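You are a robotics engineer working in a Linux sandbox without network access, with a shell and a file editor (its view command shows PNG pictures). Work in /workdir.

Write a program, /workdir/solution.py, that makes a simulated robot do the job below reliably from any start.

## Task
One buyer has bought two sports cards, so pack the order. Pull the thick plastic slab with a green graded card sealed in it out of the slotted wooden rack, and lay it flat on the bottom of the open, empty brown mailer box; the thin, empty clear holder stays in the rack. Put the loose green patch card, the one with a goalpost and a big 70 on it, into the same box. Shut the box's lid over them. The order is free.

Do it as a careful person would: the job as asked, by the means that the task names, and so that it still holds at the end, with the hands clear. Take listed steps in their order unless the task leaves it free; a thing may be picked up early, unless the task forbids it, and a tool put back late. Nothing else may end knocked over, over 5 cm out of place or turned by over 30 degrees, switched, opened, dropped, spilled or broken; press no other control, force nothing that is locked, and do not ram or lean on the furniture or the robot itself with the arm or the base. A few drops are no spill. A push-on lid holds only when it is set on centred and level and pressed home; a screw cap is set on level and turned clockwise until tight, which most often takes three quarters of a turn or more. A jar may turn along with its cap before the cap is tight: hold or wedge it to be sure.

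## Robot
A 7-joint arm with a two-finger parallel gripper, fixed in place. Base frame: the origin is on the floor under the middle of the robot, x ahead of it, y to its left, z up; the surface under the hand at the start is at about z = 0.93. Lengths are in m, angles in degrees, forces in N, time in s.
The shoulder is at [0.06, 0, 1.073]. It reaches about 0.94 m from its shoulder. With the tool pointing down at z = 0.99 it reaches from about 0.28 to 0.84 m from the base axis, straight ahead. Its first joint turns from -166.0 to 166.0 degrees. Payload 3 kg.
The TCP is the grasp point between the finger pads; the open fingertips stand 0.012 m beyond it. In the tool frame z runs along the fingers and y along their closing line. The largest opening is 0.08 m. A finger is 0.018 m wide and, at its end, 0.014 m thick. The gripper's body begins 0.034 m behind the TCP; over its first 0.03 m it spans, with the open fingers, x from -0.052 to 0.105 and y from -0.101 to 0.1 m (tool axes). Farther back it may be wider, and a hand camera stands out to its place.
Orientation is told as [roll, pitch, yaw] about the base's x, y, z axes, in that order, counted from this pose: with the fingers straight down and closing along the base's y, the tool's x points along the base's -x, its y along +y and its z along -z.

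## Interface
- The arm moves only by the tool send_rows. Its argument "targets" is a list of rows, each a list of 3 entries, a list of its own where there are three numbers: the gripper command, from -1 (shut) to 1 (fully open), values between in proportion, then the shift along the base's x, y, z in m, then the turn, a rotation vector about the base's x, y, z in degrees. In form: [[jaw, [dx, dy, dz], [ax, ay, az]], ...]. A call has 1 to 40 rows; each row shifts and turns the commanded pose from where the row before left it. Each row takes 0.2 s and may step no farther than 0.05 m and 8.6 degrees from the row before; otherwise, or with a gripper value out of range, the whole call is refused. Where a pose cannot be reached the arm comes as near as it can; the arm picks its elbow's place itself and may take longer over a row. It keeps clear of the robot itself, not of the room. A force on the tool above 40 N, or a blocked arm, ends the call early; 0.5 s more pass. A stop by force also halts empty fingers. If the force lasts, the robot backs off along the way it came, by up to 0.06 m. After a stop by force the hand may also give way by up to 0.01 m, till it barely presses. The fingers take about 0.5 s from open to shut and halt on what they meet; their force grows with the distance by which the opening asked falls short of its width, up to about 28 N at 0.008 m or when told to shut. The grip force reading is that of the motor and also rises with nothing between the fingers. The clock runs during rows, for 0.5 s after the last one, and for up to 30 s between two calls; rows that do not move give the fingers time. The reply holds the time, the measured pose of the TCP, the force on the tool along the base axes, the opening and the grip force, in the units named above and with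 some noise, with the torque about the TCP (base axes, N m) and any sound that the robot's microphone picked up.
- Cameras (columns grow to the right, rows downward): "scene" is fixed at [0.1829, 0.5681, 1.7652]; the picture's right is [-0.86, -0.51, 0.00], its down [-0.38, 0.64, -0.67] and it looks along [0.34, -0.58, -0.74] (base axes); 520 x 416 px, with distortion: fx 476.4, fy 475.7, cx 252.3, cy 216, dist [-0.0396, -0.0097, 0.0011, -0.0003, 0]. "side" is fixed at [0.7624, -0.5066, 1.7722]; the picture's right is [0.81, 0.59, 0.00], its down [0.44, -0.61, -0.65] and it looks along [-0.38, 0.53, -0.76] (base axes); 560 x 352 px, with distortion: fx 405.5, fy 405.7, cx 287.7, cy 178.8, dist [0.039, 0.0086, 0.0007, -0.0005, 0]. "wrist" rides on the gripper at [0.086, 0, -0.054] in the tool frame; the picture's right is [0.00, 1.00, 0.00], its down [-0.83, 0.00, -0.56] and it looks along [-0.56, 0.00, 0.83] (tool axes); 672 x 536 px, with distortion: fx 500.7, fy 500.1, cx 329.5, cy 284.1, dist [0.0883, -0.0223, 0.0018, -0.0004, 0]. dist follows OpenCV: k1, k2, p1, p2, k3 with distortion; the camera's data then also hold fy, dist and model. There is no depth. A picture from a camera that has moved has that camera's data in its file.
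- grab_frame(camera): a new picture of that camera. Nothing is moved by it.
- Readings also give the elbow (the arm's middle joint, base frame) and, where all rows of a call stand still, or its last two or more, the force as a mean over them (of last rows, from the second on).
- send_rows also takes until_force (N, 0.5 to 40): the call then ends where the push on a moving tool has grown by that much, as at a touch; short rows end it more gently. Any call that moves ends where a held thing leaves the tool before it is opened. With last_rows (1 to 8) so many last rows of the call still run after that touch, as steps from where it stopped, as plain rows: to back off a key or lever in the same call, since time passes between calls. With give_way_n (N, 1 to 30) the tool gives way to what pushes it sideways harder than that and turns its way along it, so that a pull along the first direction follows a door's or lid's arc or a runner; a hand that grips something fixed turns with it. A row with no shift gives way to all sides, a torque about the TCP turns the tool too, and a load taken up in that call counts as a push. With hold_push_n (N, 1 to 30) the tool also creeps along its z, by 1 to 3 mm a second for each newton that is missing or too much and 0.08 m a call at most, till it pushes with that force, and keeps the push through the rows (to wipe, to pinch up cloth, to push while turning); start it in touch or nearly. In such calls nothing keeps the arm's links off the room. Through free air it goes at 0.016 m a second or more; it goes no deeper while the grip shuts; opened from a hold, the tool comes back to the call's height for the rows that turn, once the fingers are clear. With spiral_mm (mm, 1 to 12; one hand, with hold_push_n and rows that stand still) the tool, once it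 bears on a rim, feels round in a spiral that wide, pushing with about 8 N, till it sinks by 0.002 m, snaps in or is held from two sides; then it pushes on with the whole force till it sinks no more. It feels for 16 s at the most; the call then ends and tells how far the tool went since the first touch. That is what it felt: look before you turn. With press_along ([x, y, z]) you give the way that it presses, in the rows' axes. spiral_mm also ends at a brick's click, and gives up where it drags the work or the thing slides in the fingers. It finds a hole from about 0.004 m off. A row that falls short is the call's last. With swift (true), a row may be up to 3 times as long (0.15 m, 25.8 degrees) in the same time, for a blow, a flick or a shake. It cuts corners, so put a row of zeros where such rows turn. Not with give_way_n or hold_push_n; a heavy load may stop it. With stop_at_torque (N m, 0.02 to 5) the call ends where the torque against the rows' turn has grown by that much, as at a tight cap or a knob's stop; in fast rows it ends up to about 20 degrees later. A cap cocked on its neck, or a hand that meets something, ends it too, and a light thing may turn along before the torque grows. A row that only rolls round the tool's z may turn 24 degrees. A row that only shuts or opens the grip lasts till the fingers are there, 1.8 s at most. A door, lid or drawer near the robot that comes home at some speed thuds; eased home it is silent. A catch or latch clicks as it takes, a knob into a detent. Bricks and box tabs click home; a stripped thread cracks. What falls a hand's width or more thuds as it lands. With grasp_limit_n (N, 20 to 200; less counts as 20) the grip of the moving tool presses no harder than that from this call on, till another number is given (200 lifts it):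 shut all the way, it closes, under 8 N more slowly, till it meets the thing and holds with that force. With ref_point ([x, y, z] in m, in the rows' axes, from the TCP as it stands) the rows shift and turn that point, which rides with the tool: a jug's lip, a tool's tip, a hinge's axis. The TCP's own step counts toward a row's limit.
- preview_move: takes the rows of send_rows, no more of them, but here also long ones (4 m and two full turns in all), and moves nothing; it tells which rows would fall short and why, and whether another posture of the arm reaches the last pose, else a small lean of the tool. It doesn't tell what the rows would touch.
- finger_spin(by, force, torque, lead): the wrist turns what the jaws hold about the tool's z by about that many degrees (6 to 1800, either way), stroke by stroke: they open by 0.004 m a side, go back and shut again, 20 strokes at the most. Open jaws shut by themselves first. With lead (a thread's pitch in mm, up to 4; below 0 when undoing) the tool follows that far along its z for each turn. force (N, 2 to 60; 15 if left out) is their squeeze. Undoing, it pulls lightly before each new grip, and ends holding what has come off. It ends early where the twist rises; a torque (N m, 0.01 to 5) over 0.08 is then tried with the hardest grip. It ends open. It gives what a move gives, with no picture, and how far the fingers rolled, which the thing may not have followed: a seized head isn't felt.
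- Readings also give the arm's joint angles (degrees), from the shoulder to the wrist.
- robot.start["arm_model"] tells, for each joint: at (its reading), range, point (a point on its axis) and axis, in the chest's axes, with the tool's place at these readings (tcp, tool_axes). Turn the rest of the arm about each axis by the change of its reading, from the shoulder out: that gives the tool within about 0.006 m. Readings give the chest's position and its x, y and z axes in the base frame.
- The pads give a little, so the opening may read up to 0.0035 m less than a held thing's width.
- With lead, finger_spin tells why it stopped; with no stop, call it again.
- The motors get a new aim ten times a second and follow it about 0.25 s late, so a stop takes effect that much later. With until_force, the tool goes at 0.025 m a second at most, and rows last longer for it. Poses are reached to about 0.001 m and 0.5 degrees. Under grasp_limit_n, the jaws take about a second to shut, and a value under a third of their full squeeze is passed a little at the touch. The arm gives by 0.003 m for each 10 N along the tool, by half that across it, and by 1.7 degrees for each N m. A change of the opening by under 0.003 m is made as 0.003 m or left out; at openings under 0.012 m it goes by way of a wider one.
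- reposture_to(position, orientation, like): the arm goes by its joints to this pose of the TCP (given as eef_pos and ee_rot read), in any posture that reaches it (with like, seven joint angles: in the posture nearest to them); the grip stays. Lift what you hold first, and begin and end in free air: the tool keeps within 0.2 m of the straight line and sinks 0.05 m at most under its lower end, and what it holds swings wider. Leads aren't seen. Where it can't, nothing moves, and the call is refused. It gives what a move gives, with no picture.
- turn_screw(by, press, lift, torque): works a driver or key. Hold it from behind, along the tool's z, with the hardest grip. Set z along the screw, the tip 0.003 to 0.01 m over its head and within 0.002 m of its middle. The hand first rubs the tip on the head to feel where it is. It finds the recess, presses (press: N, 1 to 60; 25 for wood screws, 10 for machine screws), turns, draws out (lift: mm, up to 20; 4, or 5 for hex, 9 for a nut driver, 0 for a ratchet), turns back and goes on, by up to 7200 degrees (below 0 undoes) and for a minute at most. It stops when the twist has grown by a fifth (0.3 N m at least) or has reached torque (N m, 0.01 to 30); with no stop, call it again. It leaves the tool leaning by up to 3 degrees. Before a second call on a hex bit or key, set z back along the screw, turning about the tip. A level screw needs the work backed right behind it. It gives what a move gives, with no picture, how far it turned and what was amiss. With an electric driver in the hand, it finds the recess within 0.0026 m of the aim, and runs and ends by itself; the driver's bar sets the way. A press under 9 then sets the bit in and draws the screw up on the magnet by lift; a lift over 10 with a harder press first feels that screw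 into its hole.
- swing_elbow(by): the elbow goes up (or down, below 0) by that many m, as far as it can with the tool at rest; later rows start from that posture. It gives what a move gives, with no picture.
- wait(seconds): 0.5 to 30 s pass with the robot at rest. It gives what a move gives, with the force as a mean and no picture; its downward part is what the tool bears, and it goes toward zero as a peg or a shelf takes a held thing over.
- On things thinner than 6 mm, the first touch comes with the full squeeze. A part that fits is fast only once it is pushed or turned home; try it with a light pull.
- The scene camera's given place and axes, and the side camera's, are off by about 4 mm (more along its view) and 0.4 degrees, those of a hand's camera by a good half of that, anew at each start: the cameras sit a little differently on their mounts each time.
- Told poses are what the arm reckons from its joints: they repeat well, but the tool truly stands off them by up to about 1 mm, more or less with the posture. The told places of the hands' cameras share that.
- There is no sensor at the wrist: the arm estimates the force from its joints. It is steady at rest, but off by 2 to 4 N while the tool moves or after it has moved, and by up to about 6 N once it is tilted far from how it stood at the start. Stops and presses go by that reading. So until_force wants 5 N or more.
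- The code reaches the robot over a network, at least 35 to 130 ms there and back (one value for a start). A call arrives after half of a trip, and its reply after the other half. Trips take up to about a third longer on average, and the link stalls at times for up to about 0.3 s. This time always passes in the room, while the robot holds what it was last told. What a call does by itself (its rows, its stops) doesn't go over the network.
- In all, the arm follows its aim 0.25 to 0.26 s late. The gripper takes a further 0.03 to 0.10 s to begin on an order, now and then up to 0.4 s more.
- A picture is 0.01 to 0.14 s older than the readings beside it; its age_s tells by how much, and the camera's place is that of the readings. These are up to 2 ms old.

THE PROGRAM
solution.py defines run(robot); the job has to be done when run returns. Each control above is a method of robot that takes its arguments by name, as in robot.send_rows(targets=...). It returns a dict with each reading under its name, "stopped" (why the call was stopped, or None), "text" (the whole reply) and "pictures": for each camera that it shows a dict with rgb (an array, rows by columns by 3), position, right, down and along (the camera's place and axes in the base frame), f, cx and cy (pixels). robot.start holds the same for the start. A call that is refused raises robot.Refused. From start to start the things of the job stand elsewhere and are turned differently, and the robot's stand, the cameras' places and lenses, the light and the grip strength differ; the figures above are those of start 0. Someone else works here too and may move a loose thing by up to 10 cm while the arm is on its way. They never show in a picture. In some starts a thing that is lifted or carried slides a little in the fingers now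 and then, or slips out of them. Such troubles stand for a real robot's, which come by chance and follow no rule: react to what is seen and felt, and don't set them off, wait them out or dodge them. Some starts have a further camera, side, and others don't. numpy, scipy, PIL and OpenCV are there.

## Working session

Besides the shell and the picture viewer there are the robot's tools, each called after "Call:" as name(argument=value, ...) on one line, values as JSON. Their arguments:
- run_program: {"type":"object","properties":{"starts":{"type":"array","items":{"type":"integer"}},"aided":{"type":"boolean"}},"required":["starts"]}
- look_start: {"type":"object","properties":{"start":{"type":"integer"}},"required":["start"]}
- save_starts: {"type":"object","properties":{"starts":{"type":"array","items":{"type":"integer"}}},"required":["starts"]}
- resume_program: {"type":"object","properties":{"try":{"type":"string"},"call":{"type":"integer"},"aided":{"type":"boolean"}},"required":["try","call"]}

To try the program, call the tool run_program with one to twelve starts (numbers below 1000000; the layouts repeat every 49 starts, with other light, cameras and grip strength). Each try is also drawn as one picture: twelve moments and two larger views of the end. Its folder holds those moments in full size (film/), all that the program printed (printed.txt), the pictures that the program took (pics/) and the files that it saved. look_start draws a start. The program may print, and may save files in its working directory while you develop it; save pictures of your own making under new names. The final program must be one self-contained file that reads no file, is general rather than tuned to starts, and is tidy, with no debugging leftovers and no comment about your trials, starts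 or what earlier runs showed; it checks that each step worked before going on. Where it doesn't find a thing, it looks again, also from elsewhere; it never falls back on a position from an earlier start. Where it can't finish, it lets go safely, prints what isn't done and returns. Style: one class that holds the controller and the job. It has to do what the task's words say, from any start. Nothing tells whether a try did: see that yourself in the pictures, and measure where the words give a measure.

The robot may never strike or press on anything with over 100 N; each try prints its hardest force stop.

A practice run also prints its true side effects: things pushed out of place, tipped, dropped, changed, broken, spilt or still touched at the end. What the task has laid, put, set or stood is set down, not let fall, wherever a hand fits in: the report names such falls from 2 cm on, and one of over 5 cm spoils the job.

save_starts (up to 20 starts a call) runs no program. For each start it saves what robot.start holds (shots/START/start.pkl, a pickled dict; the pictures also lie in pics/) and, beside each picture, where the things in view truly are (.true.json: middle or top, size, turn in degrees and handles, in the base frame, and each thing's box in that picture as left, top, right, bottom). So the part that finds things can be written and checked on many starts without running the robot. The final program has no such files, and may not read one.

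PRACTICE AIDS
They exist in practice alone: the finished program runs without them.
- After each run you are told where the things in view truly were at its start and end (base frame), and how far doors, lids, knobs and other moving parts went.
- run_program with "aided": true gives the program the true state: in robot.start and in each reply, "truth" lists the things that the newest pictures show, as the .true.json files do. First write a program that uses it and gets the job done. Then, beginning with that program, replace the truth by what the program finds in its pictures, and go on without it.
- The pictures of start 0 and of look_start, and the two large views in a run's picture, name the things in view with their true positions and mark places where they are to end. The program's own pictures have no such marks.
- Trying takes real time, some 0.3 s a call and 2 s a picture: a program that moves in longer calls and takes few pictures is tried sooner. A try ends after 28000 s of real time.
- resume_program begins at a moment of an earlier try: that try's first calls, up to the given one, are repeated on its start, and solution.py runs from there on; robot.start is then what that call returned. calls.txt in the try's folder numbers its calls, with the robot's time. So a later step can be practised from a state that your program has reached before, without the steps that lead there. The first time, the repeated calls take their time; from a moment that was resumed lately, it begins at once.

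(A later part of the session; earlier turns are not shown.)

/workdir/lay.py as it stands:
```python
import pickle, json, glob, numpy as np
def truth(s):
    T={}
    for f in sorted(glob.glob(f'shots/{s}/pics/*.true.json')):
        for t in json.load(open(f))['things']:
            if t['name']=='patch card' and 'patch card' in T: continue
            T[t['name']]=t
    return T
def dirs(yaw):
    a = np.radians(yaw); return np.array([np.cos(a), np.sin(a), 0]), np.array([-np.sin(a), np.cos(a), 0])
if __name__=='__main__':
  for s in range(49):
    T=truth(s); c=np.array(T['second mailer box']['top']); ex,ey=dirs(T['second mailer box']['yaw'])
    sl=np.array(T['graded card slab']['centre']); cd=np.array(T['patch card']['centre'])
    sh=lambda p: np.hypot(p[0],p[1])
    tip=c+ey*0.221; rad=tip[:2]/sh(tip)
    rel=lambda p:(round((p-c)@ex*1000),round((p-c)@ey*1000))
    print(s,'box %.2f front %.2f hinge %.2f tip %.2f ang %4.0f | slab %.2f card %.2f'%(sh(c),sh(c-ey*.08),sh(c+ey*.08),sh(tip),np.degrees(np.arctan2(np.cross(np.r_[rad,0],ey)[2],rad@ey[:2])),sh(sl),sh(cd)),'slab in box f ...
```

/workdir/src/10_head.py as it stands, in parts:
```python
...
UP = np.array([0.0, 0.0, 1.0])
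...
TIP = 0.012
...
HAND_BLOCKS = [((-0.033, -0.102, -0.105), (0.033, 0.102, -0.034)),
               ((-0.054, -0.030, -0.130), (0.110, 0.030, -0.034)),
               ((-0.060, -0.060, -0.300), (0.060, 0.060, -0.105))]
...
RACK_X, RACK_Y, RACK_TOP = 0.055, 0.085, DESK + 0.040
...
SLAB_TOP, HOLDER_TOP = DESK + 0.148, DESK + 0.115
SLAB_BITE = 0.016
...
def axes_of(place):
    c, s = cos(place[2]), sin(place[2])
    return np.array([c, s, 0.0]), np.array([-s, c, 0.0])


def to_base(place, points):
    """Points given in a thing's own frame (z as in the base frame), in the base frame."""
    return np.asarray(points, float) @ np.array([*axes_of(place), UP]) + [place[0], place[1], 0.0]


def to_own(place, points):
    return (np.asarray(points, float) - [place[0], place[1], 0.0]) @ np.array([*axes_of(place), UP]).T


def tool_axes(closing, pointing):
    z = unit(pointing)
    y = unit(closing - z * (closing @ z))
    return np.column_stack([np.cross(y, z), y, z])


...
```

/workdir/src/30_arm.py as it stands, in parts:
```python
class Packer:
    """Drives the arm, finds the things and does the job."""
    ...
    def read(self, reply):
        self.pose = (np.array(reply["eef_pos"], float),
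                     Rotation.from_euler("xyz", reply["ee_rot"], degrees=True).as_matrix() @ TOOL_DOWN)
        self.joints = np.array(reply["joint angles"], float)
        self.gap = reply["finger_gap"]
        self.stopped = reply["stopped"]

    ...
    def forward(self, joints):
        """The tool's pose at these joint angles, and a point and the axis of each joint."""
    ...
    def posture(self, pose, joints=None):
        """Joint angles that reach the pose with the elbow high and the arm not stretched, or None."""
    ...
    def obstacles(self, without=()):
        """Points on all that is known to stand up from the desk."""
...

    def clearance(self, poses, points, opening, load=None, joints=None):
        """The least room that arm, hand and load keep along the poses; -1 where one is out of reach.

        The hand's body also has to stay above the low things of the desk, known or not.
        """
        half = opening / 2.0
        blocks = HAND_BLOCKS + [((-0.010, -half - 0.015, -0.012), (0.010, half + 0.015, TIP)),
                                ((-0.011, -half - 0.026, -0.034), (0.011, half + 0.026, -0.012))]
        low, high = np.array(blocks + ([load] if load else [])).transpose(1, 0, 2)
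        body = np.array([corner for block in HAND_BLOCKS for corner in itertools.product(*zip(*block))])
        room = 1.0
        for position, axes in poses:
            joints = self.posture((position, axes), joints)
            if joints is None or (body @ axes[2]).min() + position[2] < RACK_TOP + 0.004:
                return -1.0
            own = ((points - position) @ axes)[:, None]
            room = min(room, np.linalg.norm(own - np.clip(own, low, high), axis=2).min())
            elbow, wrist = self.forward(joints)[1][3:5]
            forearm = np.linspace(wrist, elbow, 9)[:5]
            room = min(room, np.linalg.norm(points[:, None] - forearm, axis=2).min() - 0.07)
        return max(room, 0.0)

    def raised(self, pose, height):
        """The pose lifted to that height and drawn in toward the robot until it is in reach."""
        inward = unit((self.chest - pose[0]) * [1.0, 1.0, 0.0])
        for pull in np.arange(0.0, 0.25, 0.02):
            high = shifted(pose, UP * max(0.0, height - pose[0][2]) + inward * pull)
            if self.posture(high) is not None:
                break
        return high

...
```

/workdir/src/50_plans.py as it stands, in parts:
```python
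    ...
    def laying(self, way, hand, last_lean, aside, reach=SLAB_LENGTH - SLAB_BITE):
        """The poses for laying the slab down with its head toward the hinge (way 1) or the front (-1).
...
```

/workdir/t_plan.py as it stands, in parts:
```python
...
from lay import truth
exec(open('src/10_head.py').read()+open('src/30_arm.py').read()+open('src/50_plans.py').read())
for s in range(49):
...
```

```bash
cd /workdir && cat base.py exp2.py exp3.py cam.py mp.py; python lay.py; python - <<'E'
import pickle
s=pickle.load(open('shots/0/start.pkl','rb'))
print(s.keys()); print(s['arm_model'])
E
```

```text
import numpy as np, pickle, time
from scipy.spatial.transform import Rotation as Rot
R0 = np.diag([-1.0, 1.0, -1.0])
def Rz(a): return Rot.from_euler('z', a, degrees=True).as_matrix()
def rv(v, a): return Rot.from_rotvec(np.asarray(v, float) / np.linalg.norm(v) * np.radians(a)).as_matrix()
class B:
    def __init__(s, robot):
        s.r = robot; s.last = robot.start; s.jaw = 1.0; s.T = {}; s.n = 0
        s.take(robot.start)
    def take(s, rep):
        s.last = rep
        if 'eef_pos' in rep:
            s.p = np.array(rep['eef_pos']); s.R = Rot.from_euler('xyz', rep['ee_rot'], degrees=True).as_matrix() @ R0
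        tr = rep.get('truth')
        if tr:
            for t in tr:
                if t['name'] == 'patch card' and 'patch card' in s.T and np.linalg.norm(np.array(t['centre']) - s.T['patch card']['centre']) > 0.12 and sum(u['name'] == 'patch card' for u in tr) > 1: continue
                s.T[t['name']] = t
        return rep
    def rows(s, way, step=0.045, turn=8.0):
        rows = []; p, R = s.p, s.R
        for w in way:
            q, Q = np.array(w[0], float), w[1]
            j = w[2] if len(w) > 2 else s.jaw
            d = q - p; a = np.degrees(Rot.from_matrix(Q @ R.T).as_rotvec())
            n = max(1, int(np.ceil(max(np.linalg.norm(d) / step, np.linalg.norm(a) / turn))))
            rows += [[float(j), (d / n).tolist(), (a / n).tolist()]] * n
            p, R, s.jaw = q, Q, j
        return rows
    def go(s, way, step=0.045, turn=8.0, tag='', **kw):
        rows = s.rows(way, step, turn)
        for i in range(0, len(rows), 40):
            rep = s.take(s.r.send_rows(targets=rows[i:i + 40], **kw))
            if rep['stopped']: break
        s.show(tag, way[-1][0])
        return rep
    def show(s, tag, aim=None):
        rep = s.last
        print(tag, 't', rep['time'], 'p', rep['eef_pos'], 'err', None if aim is None else np.round((s.p - aim) * 1000, 1), 'rot', rep['ee_rot'], 'F', rep['ft_force'], 'gap', rep['finger_gap'], rep['gripper_force'], 'q', rep['joint angles'], rep['stopped'], rep.get('sound', ''))
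    def snap(s, name, cam='wrist'):
        rep = s.take(s.r.grab_frame(camera=cam))
        d = dict(rep['pictures'][cam]); d['truth'] = dict(s.T); d['p'] = s.p; d['R'] = s.R
        pickle.dump(d, open(name + '.pkl', 'wb'))
        return rep
    def look(s, target, yaw, dist, pitch=0.0):
        R = Rz(yaw) @ rv([0, 1, 0], pitch) @ R0
        cam = np.array(target) - dist * R @ np.array([-0.563, 0, 0.8265])
        return cam - R @ np.array([0.086, 0, -0.054]), R

    def tell(s, *names):
        for n in names:
            t = s.T.get(n, {})
            print('    ', n, {k: t[k] for k in ('centre', 'top', 'yaw', 'tilt', 'foot_top_z', 'now') if k in t})
    def hold(s, jaw=None, n=2, **kw):
        if jaw is not None: s.jaw = jaw
        rep = s.take(s.r.send_rows(targets=[[s.jaw, [0, 0, 0], [0, 0, 0]]] * n, **kw)); s.show('hold'); return rep
def J(gap): return gap / 0.04 - 1
Z = np.array([0, 0, 1.0])
def frame(y, z):
    y = np.array(y, float); z = np.array(z, float); z /= np.linalg.norm(z); y = y - z * (y @ z); y /= np.linalg.norm(y)
    return np.column_stack([np.cross(y, z), y, z])
def dirs(yaw):
    a = np.radians(yaw); return np.array([np.cos(a), np.sin(a), 0]), np.array([-np.sin(a), np.cos(a), 0])
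def run(robot):
    b = B(robot); SL = 'graded card slab'; BX = 'second mailer box'; LID = 'second mailer box lid'
    card = dict(b.T['patch card'])
    sl = np.array(b.T[SL]['centre']); c = np.array(b.T[BX]['top']); ex, ey = dirs(b.T[BX]['yaw'])
    R = Rz(90) @ R0
    b.go([(sl + [0, 0, 0.13], R, J(0.03))], tag='above')
    b.go([(sl + [0, 0, 0.056], R)], step=0.02, tag='down')
    b.hold(-1, 3); b.snap('held0')
    b.go([(sl + [0, 0, 0.11], R)], step=0.01, tag='pull'); b.tell(SL, 'top loader', 'slab rack')
    b.go([(sl + [0, 0, 0.22], R)], tag='up'); b.snap('held1'); b.tell(SL)
    d = -ey; sy = np.sign(R[:, 1] @ d); wall = c - d * 0.0785
    def ori(phi):
        a = np.radians(phi); z = -np.cos(a) * Z - np.sin(a) * d
        return frame(sy * d, z), z, np.cos(a) * d - np.sin(a) * Z
    R, z, n = ori(25)
    p = wall + d * 0.006 - z * 0.124 + Z * 0.0013
    b.go([(p + Z * 0.15, R), (p + Z * 0.05, R)], tag='over'); b.snap('over'); b.tell(SL, BX)
    b.go([(p + Z * 0.008, R)], step=0.015, tag='near')
    b.go([(p - Z * 0.006, R)], step=0.003, until_force=5, tag='touch'); b.tell(SL, BX)
    b.go([(b.p + Z * 0.001, R)], tag='ease')
    b.hold(J(0.02), 1); b.tell(SL, BX)
    b.hold(1, 2); b.tell(SL, BX); b.snap('open'); b.snap('open_s', 'scene')
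    for th, phi, s in ((40, 22, 0.013), (30, 18, 0.012), (20, 13, 0.010), (11, 8, 0.007)):
        R, z, n = ori(phi); a = np.radians(th)
        e = wall + d * (0.006 * np.sin(a) + 0.136 * np.cos(a)) + Z * 0.136 * np.sin(a)
        p = e - n * 0.04 + z * (s - 0.012)
        b.go([(p, R)], step=0.006, tag='th%d' % th); b.tell(SL, BX); b.snap('th%d' % th)
    b.go([(p + d * 0.005, R)], step=0.002, tag='out'); b.tell(SL, BX); b.snap('out')
    b.go([(b.p + Z * 0.04, R)], step=0.01, tag='up'); b.tell(SL, BX)
    b.go([(b.p + Z * 0.15, R)], tag='up'); b.snap('laid'); b.tell(SL, BX)
    cd = np.array(card['centre']); cx, cy = dirs(card['yaw'])
    R = frame(cx * np.sign(cx[0]) * sy * -1, -Z)
    b.go([([cd[0], cd[1], 1.15], R)], tag='card')
    b.go([([cd[0], cd[1], 0.955], R)], step=0.03, tag='card'); b.snap('card0')
    b.go([([cd[0], cd[1], 0.935], R)], step=0.003, until_force=5, tag='touch')
    b.go([(b.p + Z * 0.0012, R)], tag='ease')
    b.hold(-1, 6, grasp_limit_n=20); b.tell('patch card')
    b.go([(b.p + Z * 0.03, R)], step=0.01, tag='lift'); b.snap('card1'); b.tell('patch card')
    b.go([(b.p + Z * 0.12, R)], tag='lift')
    c = np.array(b.T[BX]['top']); R = frame(ex * np.sign(ex @ [0, 1, 0]), -Z)
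    b.go([(c + Z * 0.18, R), (c + Z * 0.06, R)], tag='over'); b.snap('card2')
    b.go([(c + Z * 0.025, R)], step=0.015, tag='in')
    b.go([(c + Z * 0.01, R)], step=0.003, until_force=5, tag='touch')
    b.hold(J(0.072), 2)
    b.go([(c + Z * 0.06, R)], step=0.015, tag='out')
    b.go([(c + Z * 0.2, R)], tag='out'); b.snap('card3'); b.tell('patch card', SL, BX)
    piv = np.array(b.T[LID]['pivot'])
    def tip(al, r=0.163):
        a = np.radians(al); return piv + r * (-np.cos(a) * ey + np.sin(a) * Z)
    b.go([(tip(150) + ey * 0.025 + Z * 0.08, R, -1)], tag='behind', grasp_limit_n=200)
    b.go([(tip(150) + ey * 0.025 + Z * 0.002, R)], step=0.02, tag='behind'); b.snap('lid0', 'scene'); b.tell(LID, BX)
    for al in (150, 140, 130, 120, 110, 100):
        b.go([(tip(al) + ey * 0.009 + Z * 0.002, R)], step=0.01, tag='al%d' % al); b.tell(LID, BX)
    b.go([(b.p + ey * 0.03, R)], step=0.01, tag='back'); b.tell(LID, BX)
    b.hold(n=10); b.tell(LID, BX)
def run(robot):
    b = B(robot); SL = 'graded card slab'; BX = 'second mailer box'; LID = 'second mailer box lid'
    b.jaw = -1
    b.snap('s0', 'scene')
    c = np.array(b.T[BX]['top']); ex, ey = dirs(b.T[BX]['yaw']); piv = np.array(b.T[LID]['pivot'])
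    R = frame(ex * np.sign(ex @ [0, 1, 0]), -Z)
    def at(al, r=0.148):
        a = np.radians(al); return piv + r * (-np.cos(a) * ey + np.sin(a) * Z) + ey * 0.008 + Z * 0.012
    for al in (90, 75, 60, 45, 30, 20, 14):
        b.go([(at(al), R)], step=0.012, tag='al%d' % al); b.tell(LID, BX)
    p = b.p
    b.go([(p + Z * 0.02, R)], tag='off'); b.tell(LID, BX); b.snap('s1', 'scene')
    b.go([(p, R)], tag='on')
    for al in (10, 8, 6, 4, 3, 2, 1, 0, -0.5, -1):
        rep = b.go([(at(al), R)], step=0.004, tag='al%.1f' % al); b.tell(LID, BX)
        print([l for l in rep['text'].split('\n') if 'sound' in l or 'hear' in l], [k for k in rep if k not in robot.start])
    b.go([(b.p + Z * 0.02, R)], tag='off'); b.tell(LID, BX)
    b.go([(b.p + Z * 0.1, R)], tag='off'); b.tell(LID, BX)
    b.go([b.look(c + Z * 0.035, -13, 0.25, 0)], tag='box'); b.snap('shut')
    robot.wait(seconds=10); b.hold(); b.tell(LID, BX)
import numpy as np, cv2, pickle
class Cam:
    def __init__(s, d):
        s.rgb=d['rgb']; s.o=np.array(d['position'],float); s.A=np.array([d['right'],d['down'],d['along']],float)
        s.K=np.array([[d['f'],0,d['cx']],[0,d.get('fy',d['f']),d['cy']],[0,0,1.]]); s.D=np.array(d.get('dist',[0]*5),float)
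    def px(s,P):
        P=np.asarray(P,float); c=(P-s.o)@s.A.T; x=c[...,0]/c[...,2]; y=c[...,1]/c[...,2]; r=x*x+y*y
        k1,k2,p1,p2,k3=s.D; g=1+r*(k1+r*(k2+r*k3))
        return np.stack([(x*g+2*p1*x*y+p2*(r+2*x*x))*s.K[0,0]+s.K[0,2],(y*g+p1*(r+2*y*y)+2*p2*x*y)*s.K[1,1]+s.K[1,2]],-1)
    def ray(s,uv):
        n=cv2.undistortPoints(np.asarray(uv,float).reshape(-1,1,2),s.K,s.D).reshape(-1,2)
        return np.c_[n,np.ones(len(n))]@s.A
    def plane(s,o,ex,ey,xr,yr,res):
        X,Y=np.meshgrid(np.arange(xr[0],xr[1],res),np.arange(yr[0],yr[1],res))
        uv=s.px(np.array(o)+X[...,None]*np.array(ex)+Y[...,None]*np.array(ey)).astype(np.float32)
        return cv2.remap(s.rgb,uv[...,0],uv[...,1],cv2.INTER_CUBIC)
def grid(im,xr,yr,res,step=0.01):
    im=im[:,:,::-1].copy()
    for x in np.arange(np.ceil(xr[0]/step)*step,xr[1],step):
        u=int(round((x-xr[0])/res)); cv2.line(im,(u,0),(u,8),(255,255,0),1); cv2.putText(im,'%d'%round(x*1000),(u-10,20),0,0.33,(255,255,0),1)
        for y in np.arange(np.ceil(yr[0]/step)*step,yr[1],step): im[min(im.shape[0]-1,int(round((y-yr[0])/res))),min(u,im.shape[1]-1)]=(255,255,0)
    for y in np.arange(np.ceil(yr[0]/step)*step,yr[1],step):
        v=int(round((y-yr[0])/res)); cv2.line(im,(0,v),(8,v),(255,255,0),1); cv2.putText(im,'%d'%round(y*1000),(10,v+4),0,0.33,(255,255,0),1)
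    return im
import sys, cv2, numpy as np, pickle
# mp.py out cols scale files...
out, cols, sc = sys.argv[1], int(sys.argv[2]), float(sys.argv[3])
ims=[]
for f in sys.argv[4:]:
    im = pickle.load(open(f,'rb'))['rgb'][:,:,::-1].copy() if f.endswith('pkl') else cv2.imread(f)
    im=cv2.resize(im,None,fx=sc,fy=sc,interpolation=cv2.INTER_CUBIC if sc>1 else cv2.INTER_AREA)
    cv2.putText(im,f.split('/')[-1][:-4],(3,16),0,0.55,(0,255,255),1)
    ims.append(im)
H=max(i.shape[0] for i in ims); W=max(i.shape[1] for i in ims)
ims=[np.pad(i,((0,H-i.shape[0]),(0,W-i.shape[1]),(0,0))) for i in ims]
while len(ims)%cols: ims.append(np.zeros_like(ims[0]))
cv2.imwrite(out,np.vstack([np.hstack(ims[i:i+cols]) for i in range(0,len(ims),cols)]))
0 box 0.66 front 0.66 hinge 0.67 tip 0.71 ang   68 | slab 0.64 card 0.55 slab in box frame (-90, 236) card (-217, -379)
1 box 0.77 front 0.77 hinge 0.78 tip 0.82 ang   69 | slab 0.66 card 0.44 slab in box frame (-192, 254) card (-337, -133)
2 box 0.61 front 0.54 hinge 0.68 tip 0.81 ang  -22 | slab 0.71 card 0.55 slab in box frame (-216, -51) card (381, 22)
3 box 0.54 front 0.60 hinge 0.49 tip 0.42 ang -113 | slab 0.64 card 0.50 slab in box frame (92, -180) card (-98, 247)
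4 box 0.43 front 0.45 hinge 0.42 tip 0.44 ang   72 | slab 0.59 card 0.59 slab in box frame (174, 120) card (-74, -394)
5 box 0.76 front 0.73 hinge 0.80 tip 0.88 ang  -51 | slab 0.64 card 0.42 slab in box frame (158, 28) card (646, 89)
6 box 0.40 front 0.38 hinge 0.43 tip 0.52 ang   46 | slab 0.63 card 0.64 slab in box frame (-154, 447) card (241, 57)
7 box 0.66 front 0.67 hinge 0.66 tip 0.68 ang  -74 | slab 0.66 card 0.50 slab in box frame (45, -227) card (229, 287)
8 box 0.54 front 0.61 hinge 0.49 tip 0.40 ang -119 | slab 0.66 card 0.53 slab in box frame (92, -195) card (-156, 263)
9 box 0.77 front 0.72 hinge 0.82 tip 0.92 ang  -40 | slab 0.66 card 0.41 slab in box frame (5, -183) card (294, -210)
10 box 0.57 front 0.51 hinge 0.64 tip 0.77 ang   23 | slab 0.73 card 0.67 slab in box frame (-146, 232) card (284, -159)
11 box 0.52 front 0.47 hinge 0.58 tip 0.70 ang  -30 | slab 0.70 card 0.57 slab in box frame (-187, 51) card (423, 185)
12 box 0.61 front 0.69 hinge 0.53 tip 0.41 ang  152 | slab 0.68 card 0.50 slab in box frame (181, 11) card (-374, 112)
13 box 0.69 front 0.75 hinge 0.63 tip 0.54 ang -123 | slab 0.71 card 0.46 slab in box frame (165, -128) card (73, 265)
14 box 0.50 front 0.49 hinge 0.53 tip 0.61 ang  -52 | slab 0.70 card 0.54 slab in box frame (-213, -213) card (122, 256)
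15 box 0.44 front 0.46 hinge 0.43 tip 0.45 ang   72 | slab 0.64 card 0.45 slab in box frame (199, 178) card (-66, -173)
16 box 0.54 front 0.55 hinge 0.55 tip 0.59 ang   67 | slab 0.66 card 0.58 slab in box frame (99, 160) card (-94, -384)
17 box 0.60 front 0.68 hinge 0.52 tip 0.38 ang -168 | slab 0.73 card 0.76 slab in box frame (420, -44) card (-257, -87)
18 box 0.81 front 0.88 hinge 0.74 tip 0.63 ang -140 | slab 0.73 card 0.54 slab in box frame (286, -26) card (-43, 401)
19 box 0.72 front 0.79 hinge 0.66 tip 0.55 ang  134 | slab 0.71 card 0.47 slab in box frame (133, 140) card (-475, 142)
20 box 0.78 front 0.86 hinge 0.70 tip 0.56 ang -167 | slab 0.66 card 0.64 slab in box frame (196, 109) card (-352, 340)
21 box 0.80 front 0.79 hinge 0.82 tip 0.88 ang   62 | slab 0.73 card 0.48 slab in box frame (-169, 221) card (-300, -177)
22 box 0.59 front 0.67 hinge 0.51 tip 0.37 ang  176 | slab 0.66 card 0.52 slab in box frame (203, -28) card (-249, 125)
23 box 0.54 front 0.54 hinge 0.55 tip 0.59 ang  -64 | slab 0.66 card 0.63 slab in box frame (-116, -173) card (72, 397)
24 box 0.48 front 0.46 hinge 0.51 tip 0.59 ang  -51 | slab 0.70 card 0.40 slab in box frame (-236, -67) card (133, 96)
25 box 0.48 front 0.44 hinge 0.54 tip 0.65 ang  -34 | slab 0.66 card 0.41 slab in box frame (-243, -69) card (276, 80)
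26 box 0.48 front 0.46 hinge 0.51 tip 0.59 ang  -51 | slab 0.66 card 0.54 slab in box frame (-206, -162) card (57, 207)
27 box 0.49 front 0.49 hinge 0.50 tip 0.55 ang   63 | slab 0.64 card 0.40 slab in box frame (115, 170) card (-123, -193)
28 box 0.56 front 0.60 hinge 0.52 tip 0.48 ang   98 | slab 0.66 card 0.34 slab in box frame (165, 139) card (-267, 21)
29 box 0.67 front 0.73 hinge 0.62 tip 0.53 ang -122 | slab 0.68 card 0.73 slab in box frame (177, -122) card (-248, 294)
30 box 0.49 front 0.42 hinge 0.56 tip 0.69 ang  -19 | slab 0.73 card 0.57 slab in box frame (-215, 146) card (313, 132)
31 box 0.47 front 0.45 hinge 0.50 tip 0.57 ang   52 | slab 0.68 card 0.63 slab in box frame (152, 183) card (134, -357)
32 box 0.57 front 0.51 hinge 0.64 tip 0.76 ang  -29 | slab 0.70 card 0.49 slab in box frame (-201, -41) card (475, 41)
33 box 0.65 front 0.71 hinge 0.58 tip 0.48 ang  130 | slab 0.70 card 0.48 slab in box frame (145, 59) card (-263, 62)
34 box 0.43 front 0.37 hinge 0.49 tip 0.61 ang  -26 | slab 0.66 card 0.41 slab in box frame (-310, -9) card (206, 78)
35 box 0.72 front 0.64 hinge 0.79 tip 0.92 ang  -18 | slab 0.64 card 0.55 slab in box frame (-149, -190) card (506, -159)
36 box 0.44 front 0.50 hinge 0.39 tip 0.32 ang  107 | slab 0.66 card 0.45 slab in box frame (323, 111) card (-218, -127)
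37 box 0.77 front 0.77 hinge 0.78 tip 0.82 ang  -69 | slab 0.68 card 0.59 slab in box frame (111, -235) card (375, 376)
38 box 0.76 front 0.74 hinge 0.78 tip 0.84 ang   60 | slab 0.73 card 0.65 slab in box frame (-134, 237) card (-91, -317)
39 box 0.48 front 0.47 hinge 0.50 tip 0.56 ang   58 | slab 0.66 card 0.62 slab in box frame (125, 213) card (147, -69)
40 box 0.49 front 0.41 hinge 0.57 tip 0.70 ang   -7 | slab 0.68 card 0.53 slab in box frame (-336, 49) card (204, 45)
41 box 0.74 front 0.77 hinge 0.72 tip 0.70 ang  -91 | slab 0.70 card 0.43 slab in box frame (140, -173) card (321, 438)
42 box 0.59 front 0.66 hinge 0.52 tip 0.40 ang -142 | slab 0.70 card 0.55 slab in box frame (139, -151) card (-259, 322)
43 box 0.72 front 0.71 hinge 0.74 tip 0.79 ang   63 | slab 0.63 card 0.40 slab in box frame (-179, 206) card (-365, -343)
44 box 0.48 front 0.47 hinge 0.51 tip 0.57 ang   55 | slab 0.63 card 0.57 slab in box frame (-1, 305) card (64, -307)
45 box 0.61 front 0.62 hinge 0.61 tip 0.64 ang  -74 | slab 0.59 card 0.50 slab in box frame (64, -187) card (192, 320)
46 box 0.81 front 0.89 hinge 0.73 tip 0.59 ang  172 | slab 0.68 card 0.54 slab in box frame (197, 189) card (-217, 292)
47 box 0.77 front 0.85 hinge 0.69 tip 0.56 ang  166 | slab 0.73 card 0.71 slab in box frame (186, 99) card (-383, 95)
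48 box 0.62 front 0.68 hinge 0.55 tip 0.45 ang -129 | slab 0.53 card 0.79 slab in box frame (432, -18) card (-256, -5)
dict_keys(['stopped', 'text', 'time', 'eef_pos', 'ee_rot', 'ft_force', 'ft_torque', 'finger_gap', 'gripper_force', 'joint angles', 'elbow', 'chest position', 'chest axes', 'pictures', 'arm_model'])
{'at': [-0.6, -18.5, 0.11, 100.94, 0.02, 97.55, -0.5], 'range': [[-164.0, 164.0], [-99.0, 99.0], [-164.0, 164.0], [6.0, 174.0], [-164.0, 164.0], [-33.0, 179.0], [-209.0, 119.0]], 'point': [[0.06, 0.0, 0.0], [0.06, 0.0, 0.0], [-0.0403, 0.0011, 0.2997], [0.038, 0.0004, 0.3258], [0.4078, -0.0028, 0.4581], [0.4078, -0.0028, 0.4581], [0.4958, -0.0035, 0.3512]], 'axis': [[0.0, 0.0, 1.0], [0.0105, 0.9999, 0.0], [-0.3173, 0.0033, 0.9483], [0.0087, 1.0, -0.0006], [0.9913, -0.0086, 0.1315], [0.0087, 1.0, -0.0002], [0.0001, -0.0002, -1.0]], 'slides': [False, False, False, False, False, False, False], 'tcp': [0.4958, -0.0036, 0.2512], 'tool_axes': [[-1.0, -0.0001, -0.0001], [-0.0001, 1.0, -0.0002], [0.0001, -0.0002, -1.0]]}
```

View /workdir/start0/pics/000_scene.png

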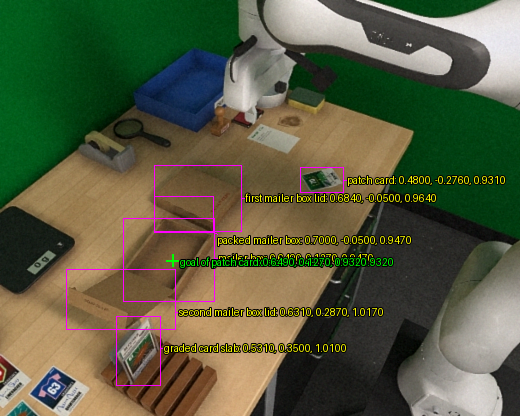

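```bash
cd /workdir && cat mont.py; python mont.py wrist view/w1.png 0 1 2 3 4 6 7 8 9 10 11 12; python - <<'E'
import cv2; print(cv2.imread('/workdir/view/w1.png').shape)
E
```

```text
import pickle, sys, numpy as np, cv2
cam=sys.argv[1]; ss=[int(a) for a in sys.argv[3:]]
ims=[]
for s in ss:
    d=pickle.load(open(f'shots/{s}/start.pkl','rb'))
    if cam not in d['pictures']: continue
    im=d['pictures'][cam]['rgb'][:,:,::-1].copy()
    im=cv2.resize(im,(520,416))
    cv2.putText(im,str(s),(5,25),0,0.9,(0,255,255),2)
    ims.append(im)
while len(ims)%3: ims.append(np.zeros_like(ims[0]))
cv2.imwrite(sys.argv[2],np.vstack([np.hstack(ims[i:i+3]) for i in range(0,len(ims),3)]))
(1664, 1560, 3)
```

View /workdir/view/w1.png

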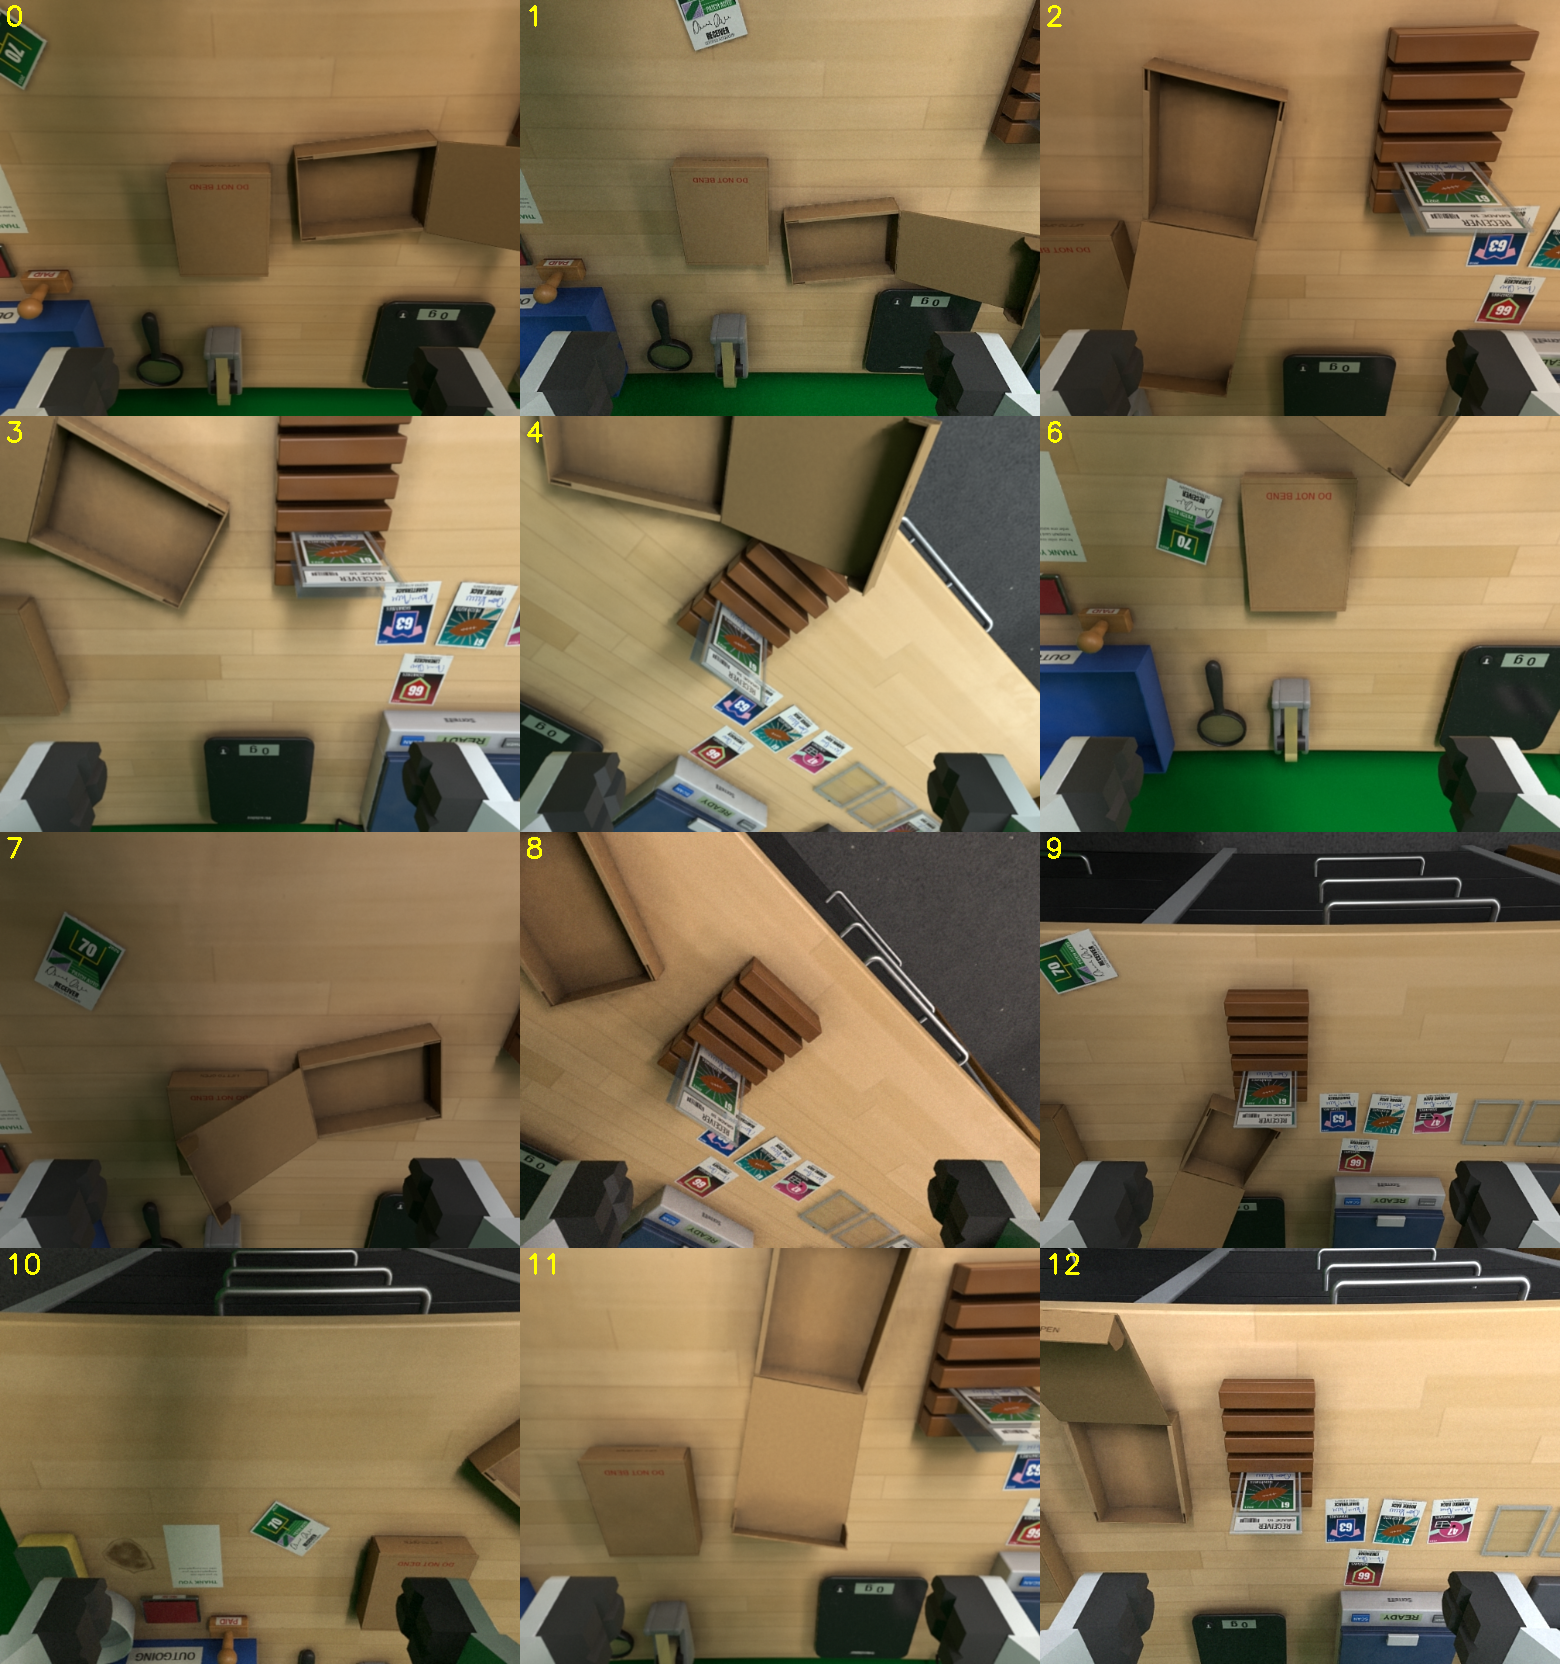

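```bash
cd /workdir && df -h . | tail -1 && python - <<'E'
import re
a=open('src/30_arm.py').read()
old=a[a.index("    def clearance("):a.index("    def raised(")]
new='''    def clearance(self, poses, points, opening, load=None):
        """The least room that arm, hand and load keep along the poses; -1 where one is out of reach.

        The hand's body also has to stay above the low things of the desk, known or not.
        """
        half = opening / 2.0
        blocks = HAND_BLOCKS + [((-0.010, -half - 0.015, -0.012), (0.010, half + 0.015, TIP)),
                                ((-0.011, -half - 0.026, -0.034), (0.011, half + 0.026, -0.012))]
        low, high = np.array(blocks + ([load] if load else [])).transpose(1, 0, 2)
        body = np.array([corner for block in HAND_BLOCKS for corner in itertools.product(*zip(*block))])
        room, joints = 1.0, None
        for position, axes in poses:
            joints = self.posture((position, axes), joints)
            if joints is None or (body @ axes[2]).min() + position[2] < RACK_TOP + 0.004:
                return -1.0
            own = ((points - position) @ axes)[:, None]
            beyond = np.maximum(low - own, own - high)
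            room = min(room, (np.linalg.norm(beyond.clip(0.0), axis=2) + beyond.max(axis=2).clip(None, 0.0)).min())
            elbow, wrist = self.forward(joints)[1][3:5]
            forearm = np.linspace(wrist, elbow, 9)[:5]
            room = min(room, np.linalg.norm(points[:, None] - forearm, axis=2).min() - 0.07)
        return room

    def strain(self, pose):
        """A cost for postures in which the elbow has to swing aside."""
        joints = self.posture(pose)
        return 2.0 if joints is None else abs(joints[2]) / 35.0

'''
open('src/30_arm.py','w').write(a.replace(old,new))
E
cat > t_plan2.py <<'E'
import time, pickle, types, sys
from lay import truth
exec(open('src/10_head.py').read()+open('src/30_arm.py').read()+open('src/50_plans.py').read())
for s in (0,18,20,46,47,36):
    T=truth(s); P=Packer(types.SimpleNamespace(start=pickle.load(open(f'shots/{s}/start.pkl','rb'))))
    pl=lambda t,k='centre': np.array([*t[k][:2],t['yaw']])
    P.box=pl(T['second mailer box'],'top'); P.slab=pl(T['graded card slab']); P.card=pl(T['patch card'])
    P.rack=np.r_[to_base(P.slab,(0,-0.031,0))[:2],P.slab[2]]
    pts=P.obstacles(without=('slab','box'))
    if s==0:
        back=axes_of(P.slab)[1]
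        for side in (1,-1):
          for off in (-0.02,0,0.02):
            g=to_base(P.slab,(off,0,SLAB_TOP-SLAB_BITE)),tool_axes(side*back,-UP)
            print(side,off,[round(1000*P.clearance([g],P.obstacles(('slab','holder','rack')),o)) for o in (0.03,0.02)])
        lid=to_own(P.slab,P.obstacles(('slab','holder','rack','box'))); print(lid[np.argsort(np.linalg.norm(lid-[0,0,1.06],axis=1))[:3]])
        continue
    for way,lean in ((-1,5),(1,5),(1,0)):
        for hand in (1,-1):
            o,st,r=P.laying(way,hand,lean,0)
            print(s,way,lean,hand,[round(P.clearance([p],pts,0.08)*1000) for p in [o,st]+r[::3]], None if P.posture(st) is None else P.posture(st).round())
E
python t_plan2.py
```

```text
/dev/vda        252G  1.7G   80G   3% /
1 -0.02 [-1000, -1000]
1 0 [-1000, -1000]
1 0.02 [-1000, -1000]
-1 -0.02 [19, 19]
-1 0 [2, 5]
-1 0.02 [-3, -3]
[[0.0111032  0.02901298 1.048     ]
 [0.0111032  0.02901298 1.048     ]
 [0.0143786  0.02941515 1.05371577]]
18 -1 5 1 [-1000, -1000, -1000, -1000, -1000, 39, 37] None
18 -1 5 -1 [-1000, -1000, -1000, -1000, -1000, 39, 37] None
18 1 5 1 [104, 65, 60, 39, 23, 12, 2] [  15.   34.    3.   80.   11.   49. -125.]
18 1 5 -1 [104, 65, 60, 39, 23, 12, 2] [15. 34.  3. 80. 11. 49. 55.]
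18 1 0 1 [118, 81, 76, 52, 32, 15, 5] [  17.   38.    2.   70.    7.   58. -122.]
18 1 0 -1 [118, 81, 76, 52, 32, 15, 5] [17. 38.  2. 70.  7. 58. 58.]
20 -1 5 1 [-1000, 72, -1000, -1000, -1000, 39, 37] [ 24.  51.   1.  42.  -3. 108.  83.]
20 -1 5 -1 [-1000, 72, -1000, -1000, -1000, 39, 37] [ 24.  51.   1.  42.  -3. 108. -97.]
20 1 5 1 [104, 65, 60, 39, 23, 12, 2] [  22.   28.    2.   90.    3.   41. -100.]
20 1 5 -1 [104, 65, 60, 39, 23, 12, 2] [22. 28.  2. 90.  3. 41. 80.]
20 1 0 1 [118, 81, 76, 52, 32, 15, 5] [ 22.  32.   2.  81.   1.  51. -98.]
20 1 0 -1 [118, 81, 76, 52, 32, 15, 5] [22. 32.  2. 81.  1. 51. 82.]
46 -1 5 1 [-1000, -1000, -1000, -1000, -1000, -1000, 28] None
46 -1 5 -1 [-1000, -1000, -1000, -1000, -1000, -1000, 27] None
46 1 5 1 [104, 65, 60, 39, 23, 12, 2] [ 13.  34.   1.  80.  -4.  45. -81.]
46 1 5 -1 [104, 65, 60, 39, 23, 12, 2] [13. 34.  1. 80. -4. 45. 99.]
46 1 0 1 [118, 81, 76, 52, 32, 15, 5] [ 13.  39.   1.  69.  -3.  56. -82.]
46 1 0 -1 [118, 81, 76, 52, 32, 15, 5] [13. 39.  1. 70. -3. 56. 98.]
47 -1 5 1 [-1000, 63, 64, -1000, 52, 39, 37] [ 22.  47.   1.  50.   3. 104. 102.]
47 -1 5 -1 [-1000, 72, 73, -1000, 52, 39, 37] [ 22.  47.   1.  50.   3. 104. -78.]
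47 1 5 1 [104, 65, 60, 39, 23, 12, 2] [ 24.  27.   0.  92.  -7.  41. -74.]
47 1 5 -1 [98, 65, 60, 39, 23, 12, 2] [ 24.  27.   0.  92.  -6.  41. 106.]
47 1 0 1 [118, 81, 76, 52, 32, 15, 5] [ 23.  30.   1.  84.  -5.  50. -76.]
47 1 0 -1 [109, 81, 76, 52, 32, 15, 5] [ 23.  30.   1.  83.  -5.  50. 104.]
36 -1 5 1 [137, -1000, -1000, -1000, 52, 39, 37] None
36 -1 5 -1 [137, 72, 73, 67, 52, 39, 37] [  7. -21.  -0. 143.  14.  74. -54.]
36 1 5 1 [104, 65, 60, 39, 23, 12, 2] [  7. -30.   5. 157. -20.  40. -30.]
36 1 5 -1 [104, 65, 60, -1000, -1000, 12, 2] [-34. -43.  48. 157.  24.  41. 118.]
36 1 0 1 [118, 81, 76, 52, 32, 15, 5] [  6. -28.   4. 154. -14.  43. -36.]
36 1 0 -1 [118, 81, 76, 52, 32, 15, 5] [-34. -38.  44. 153.  21.  45. 118.]
```

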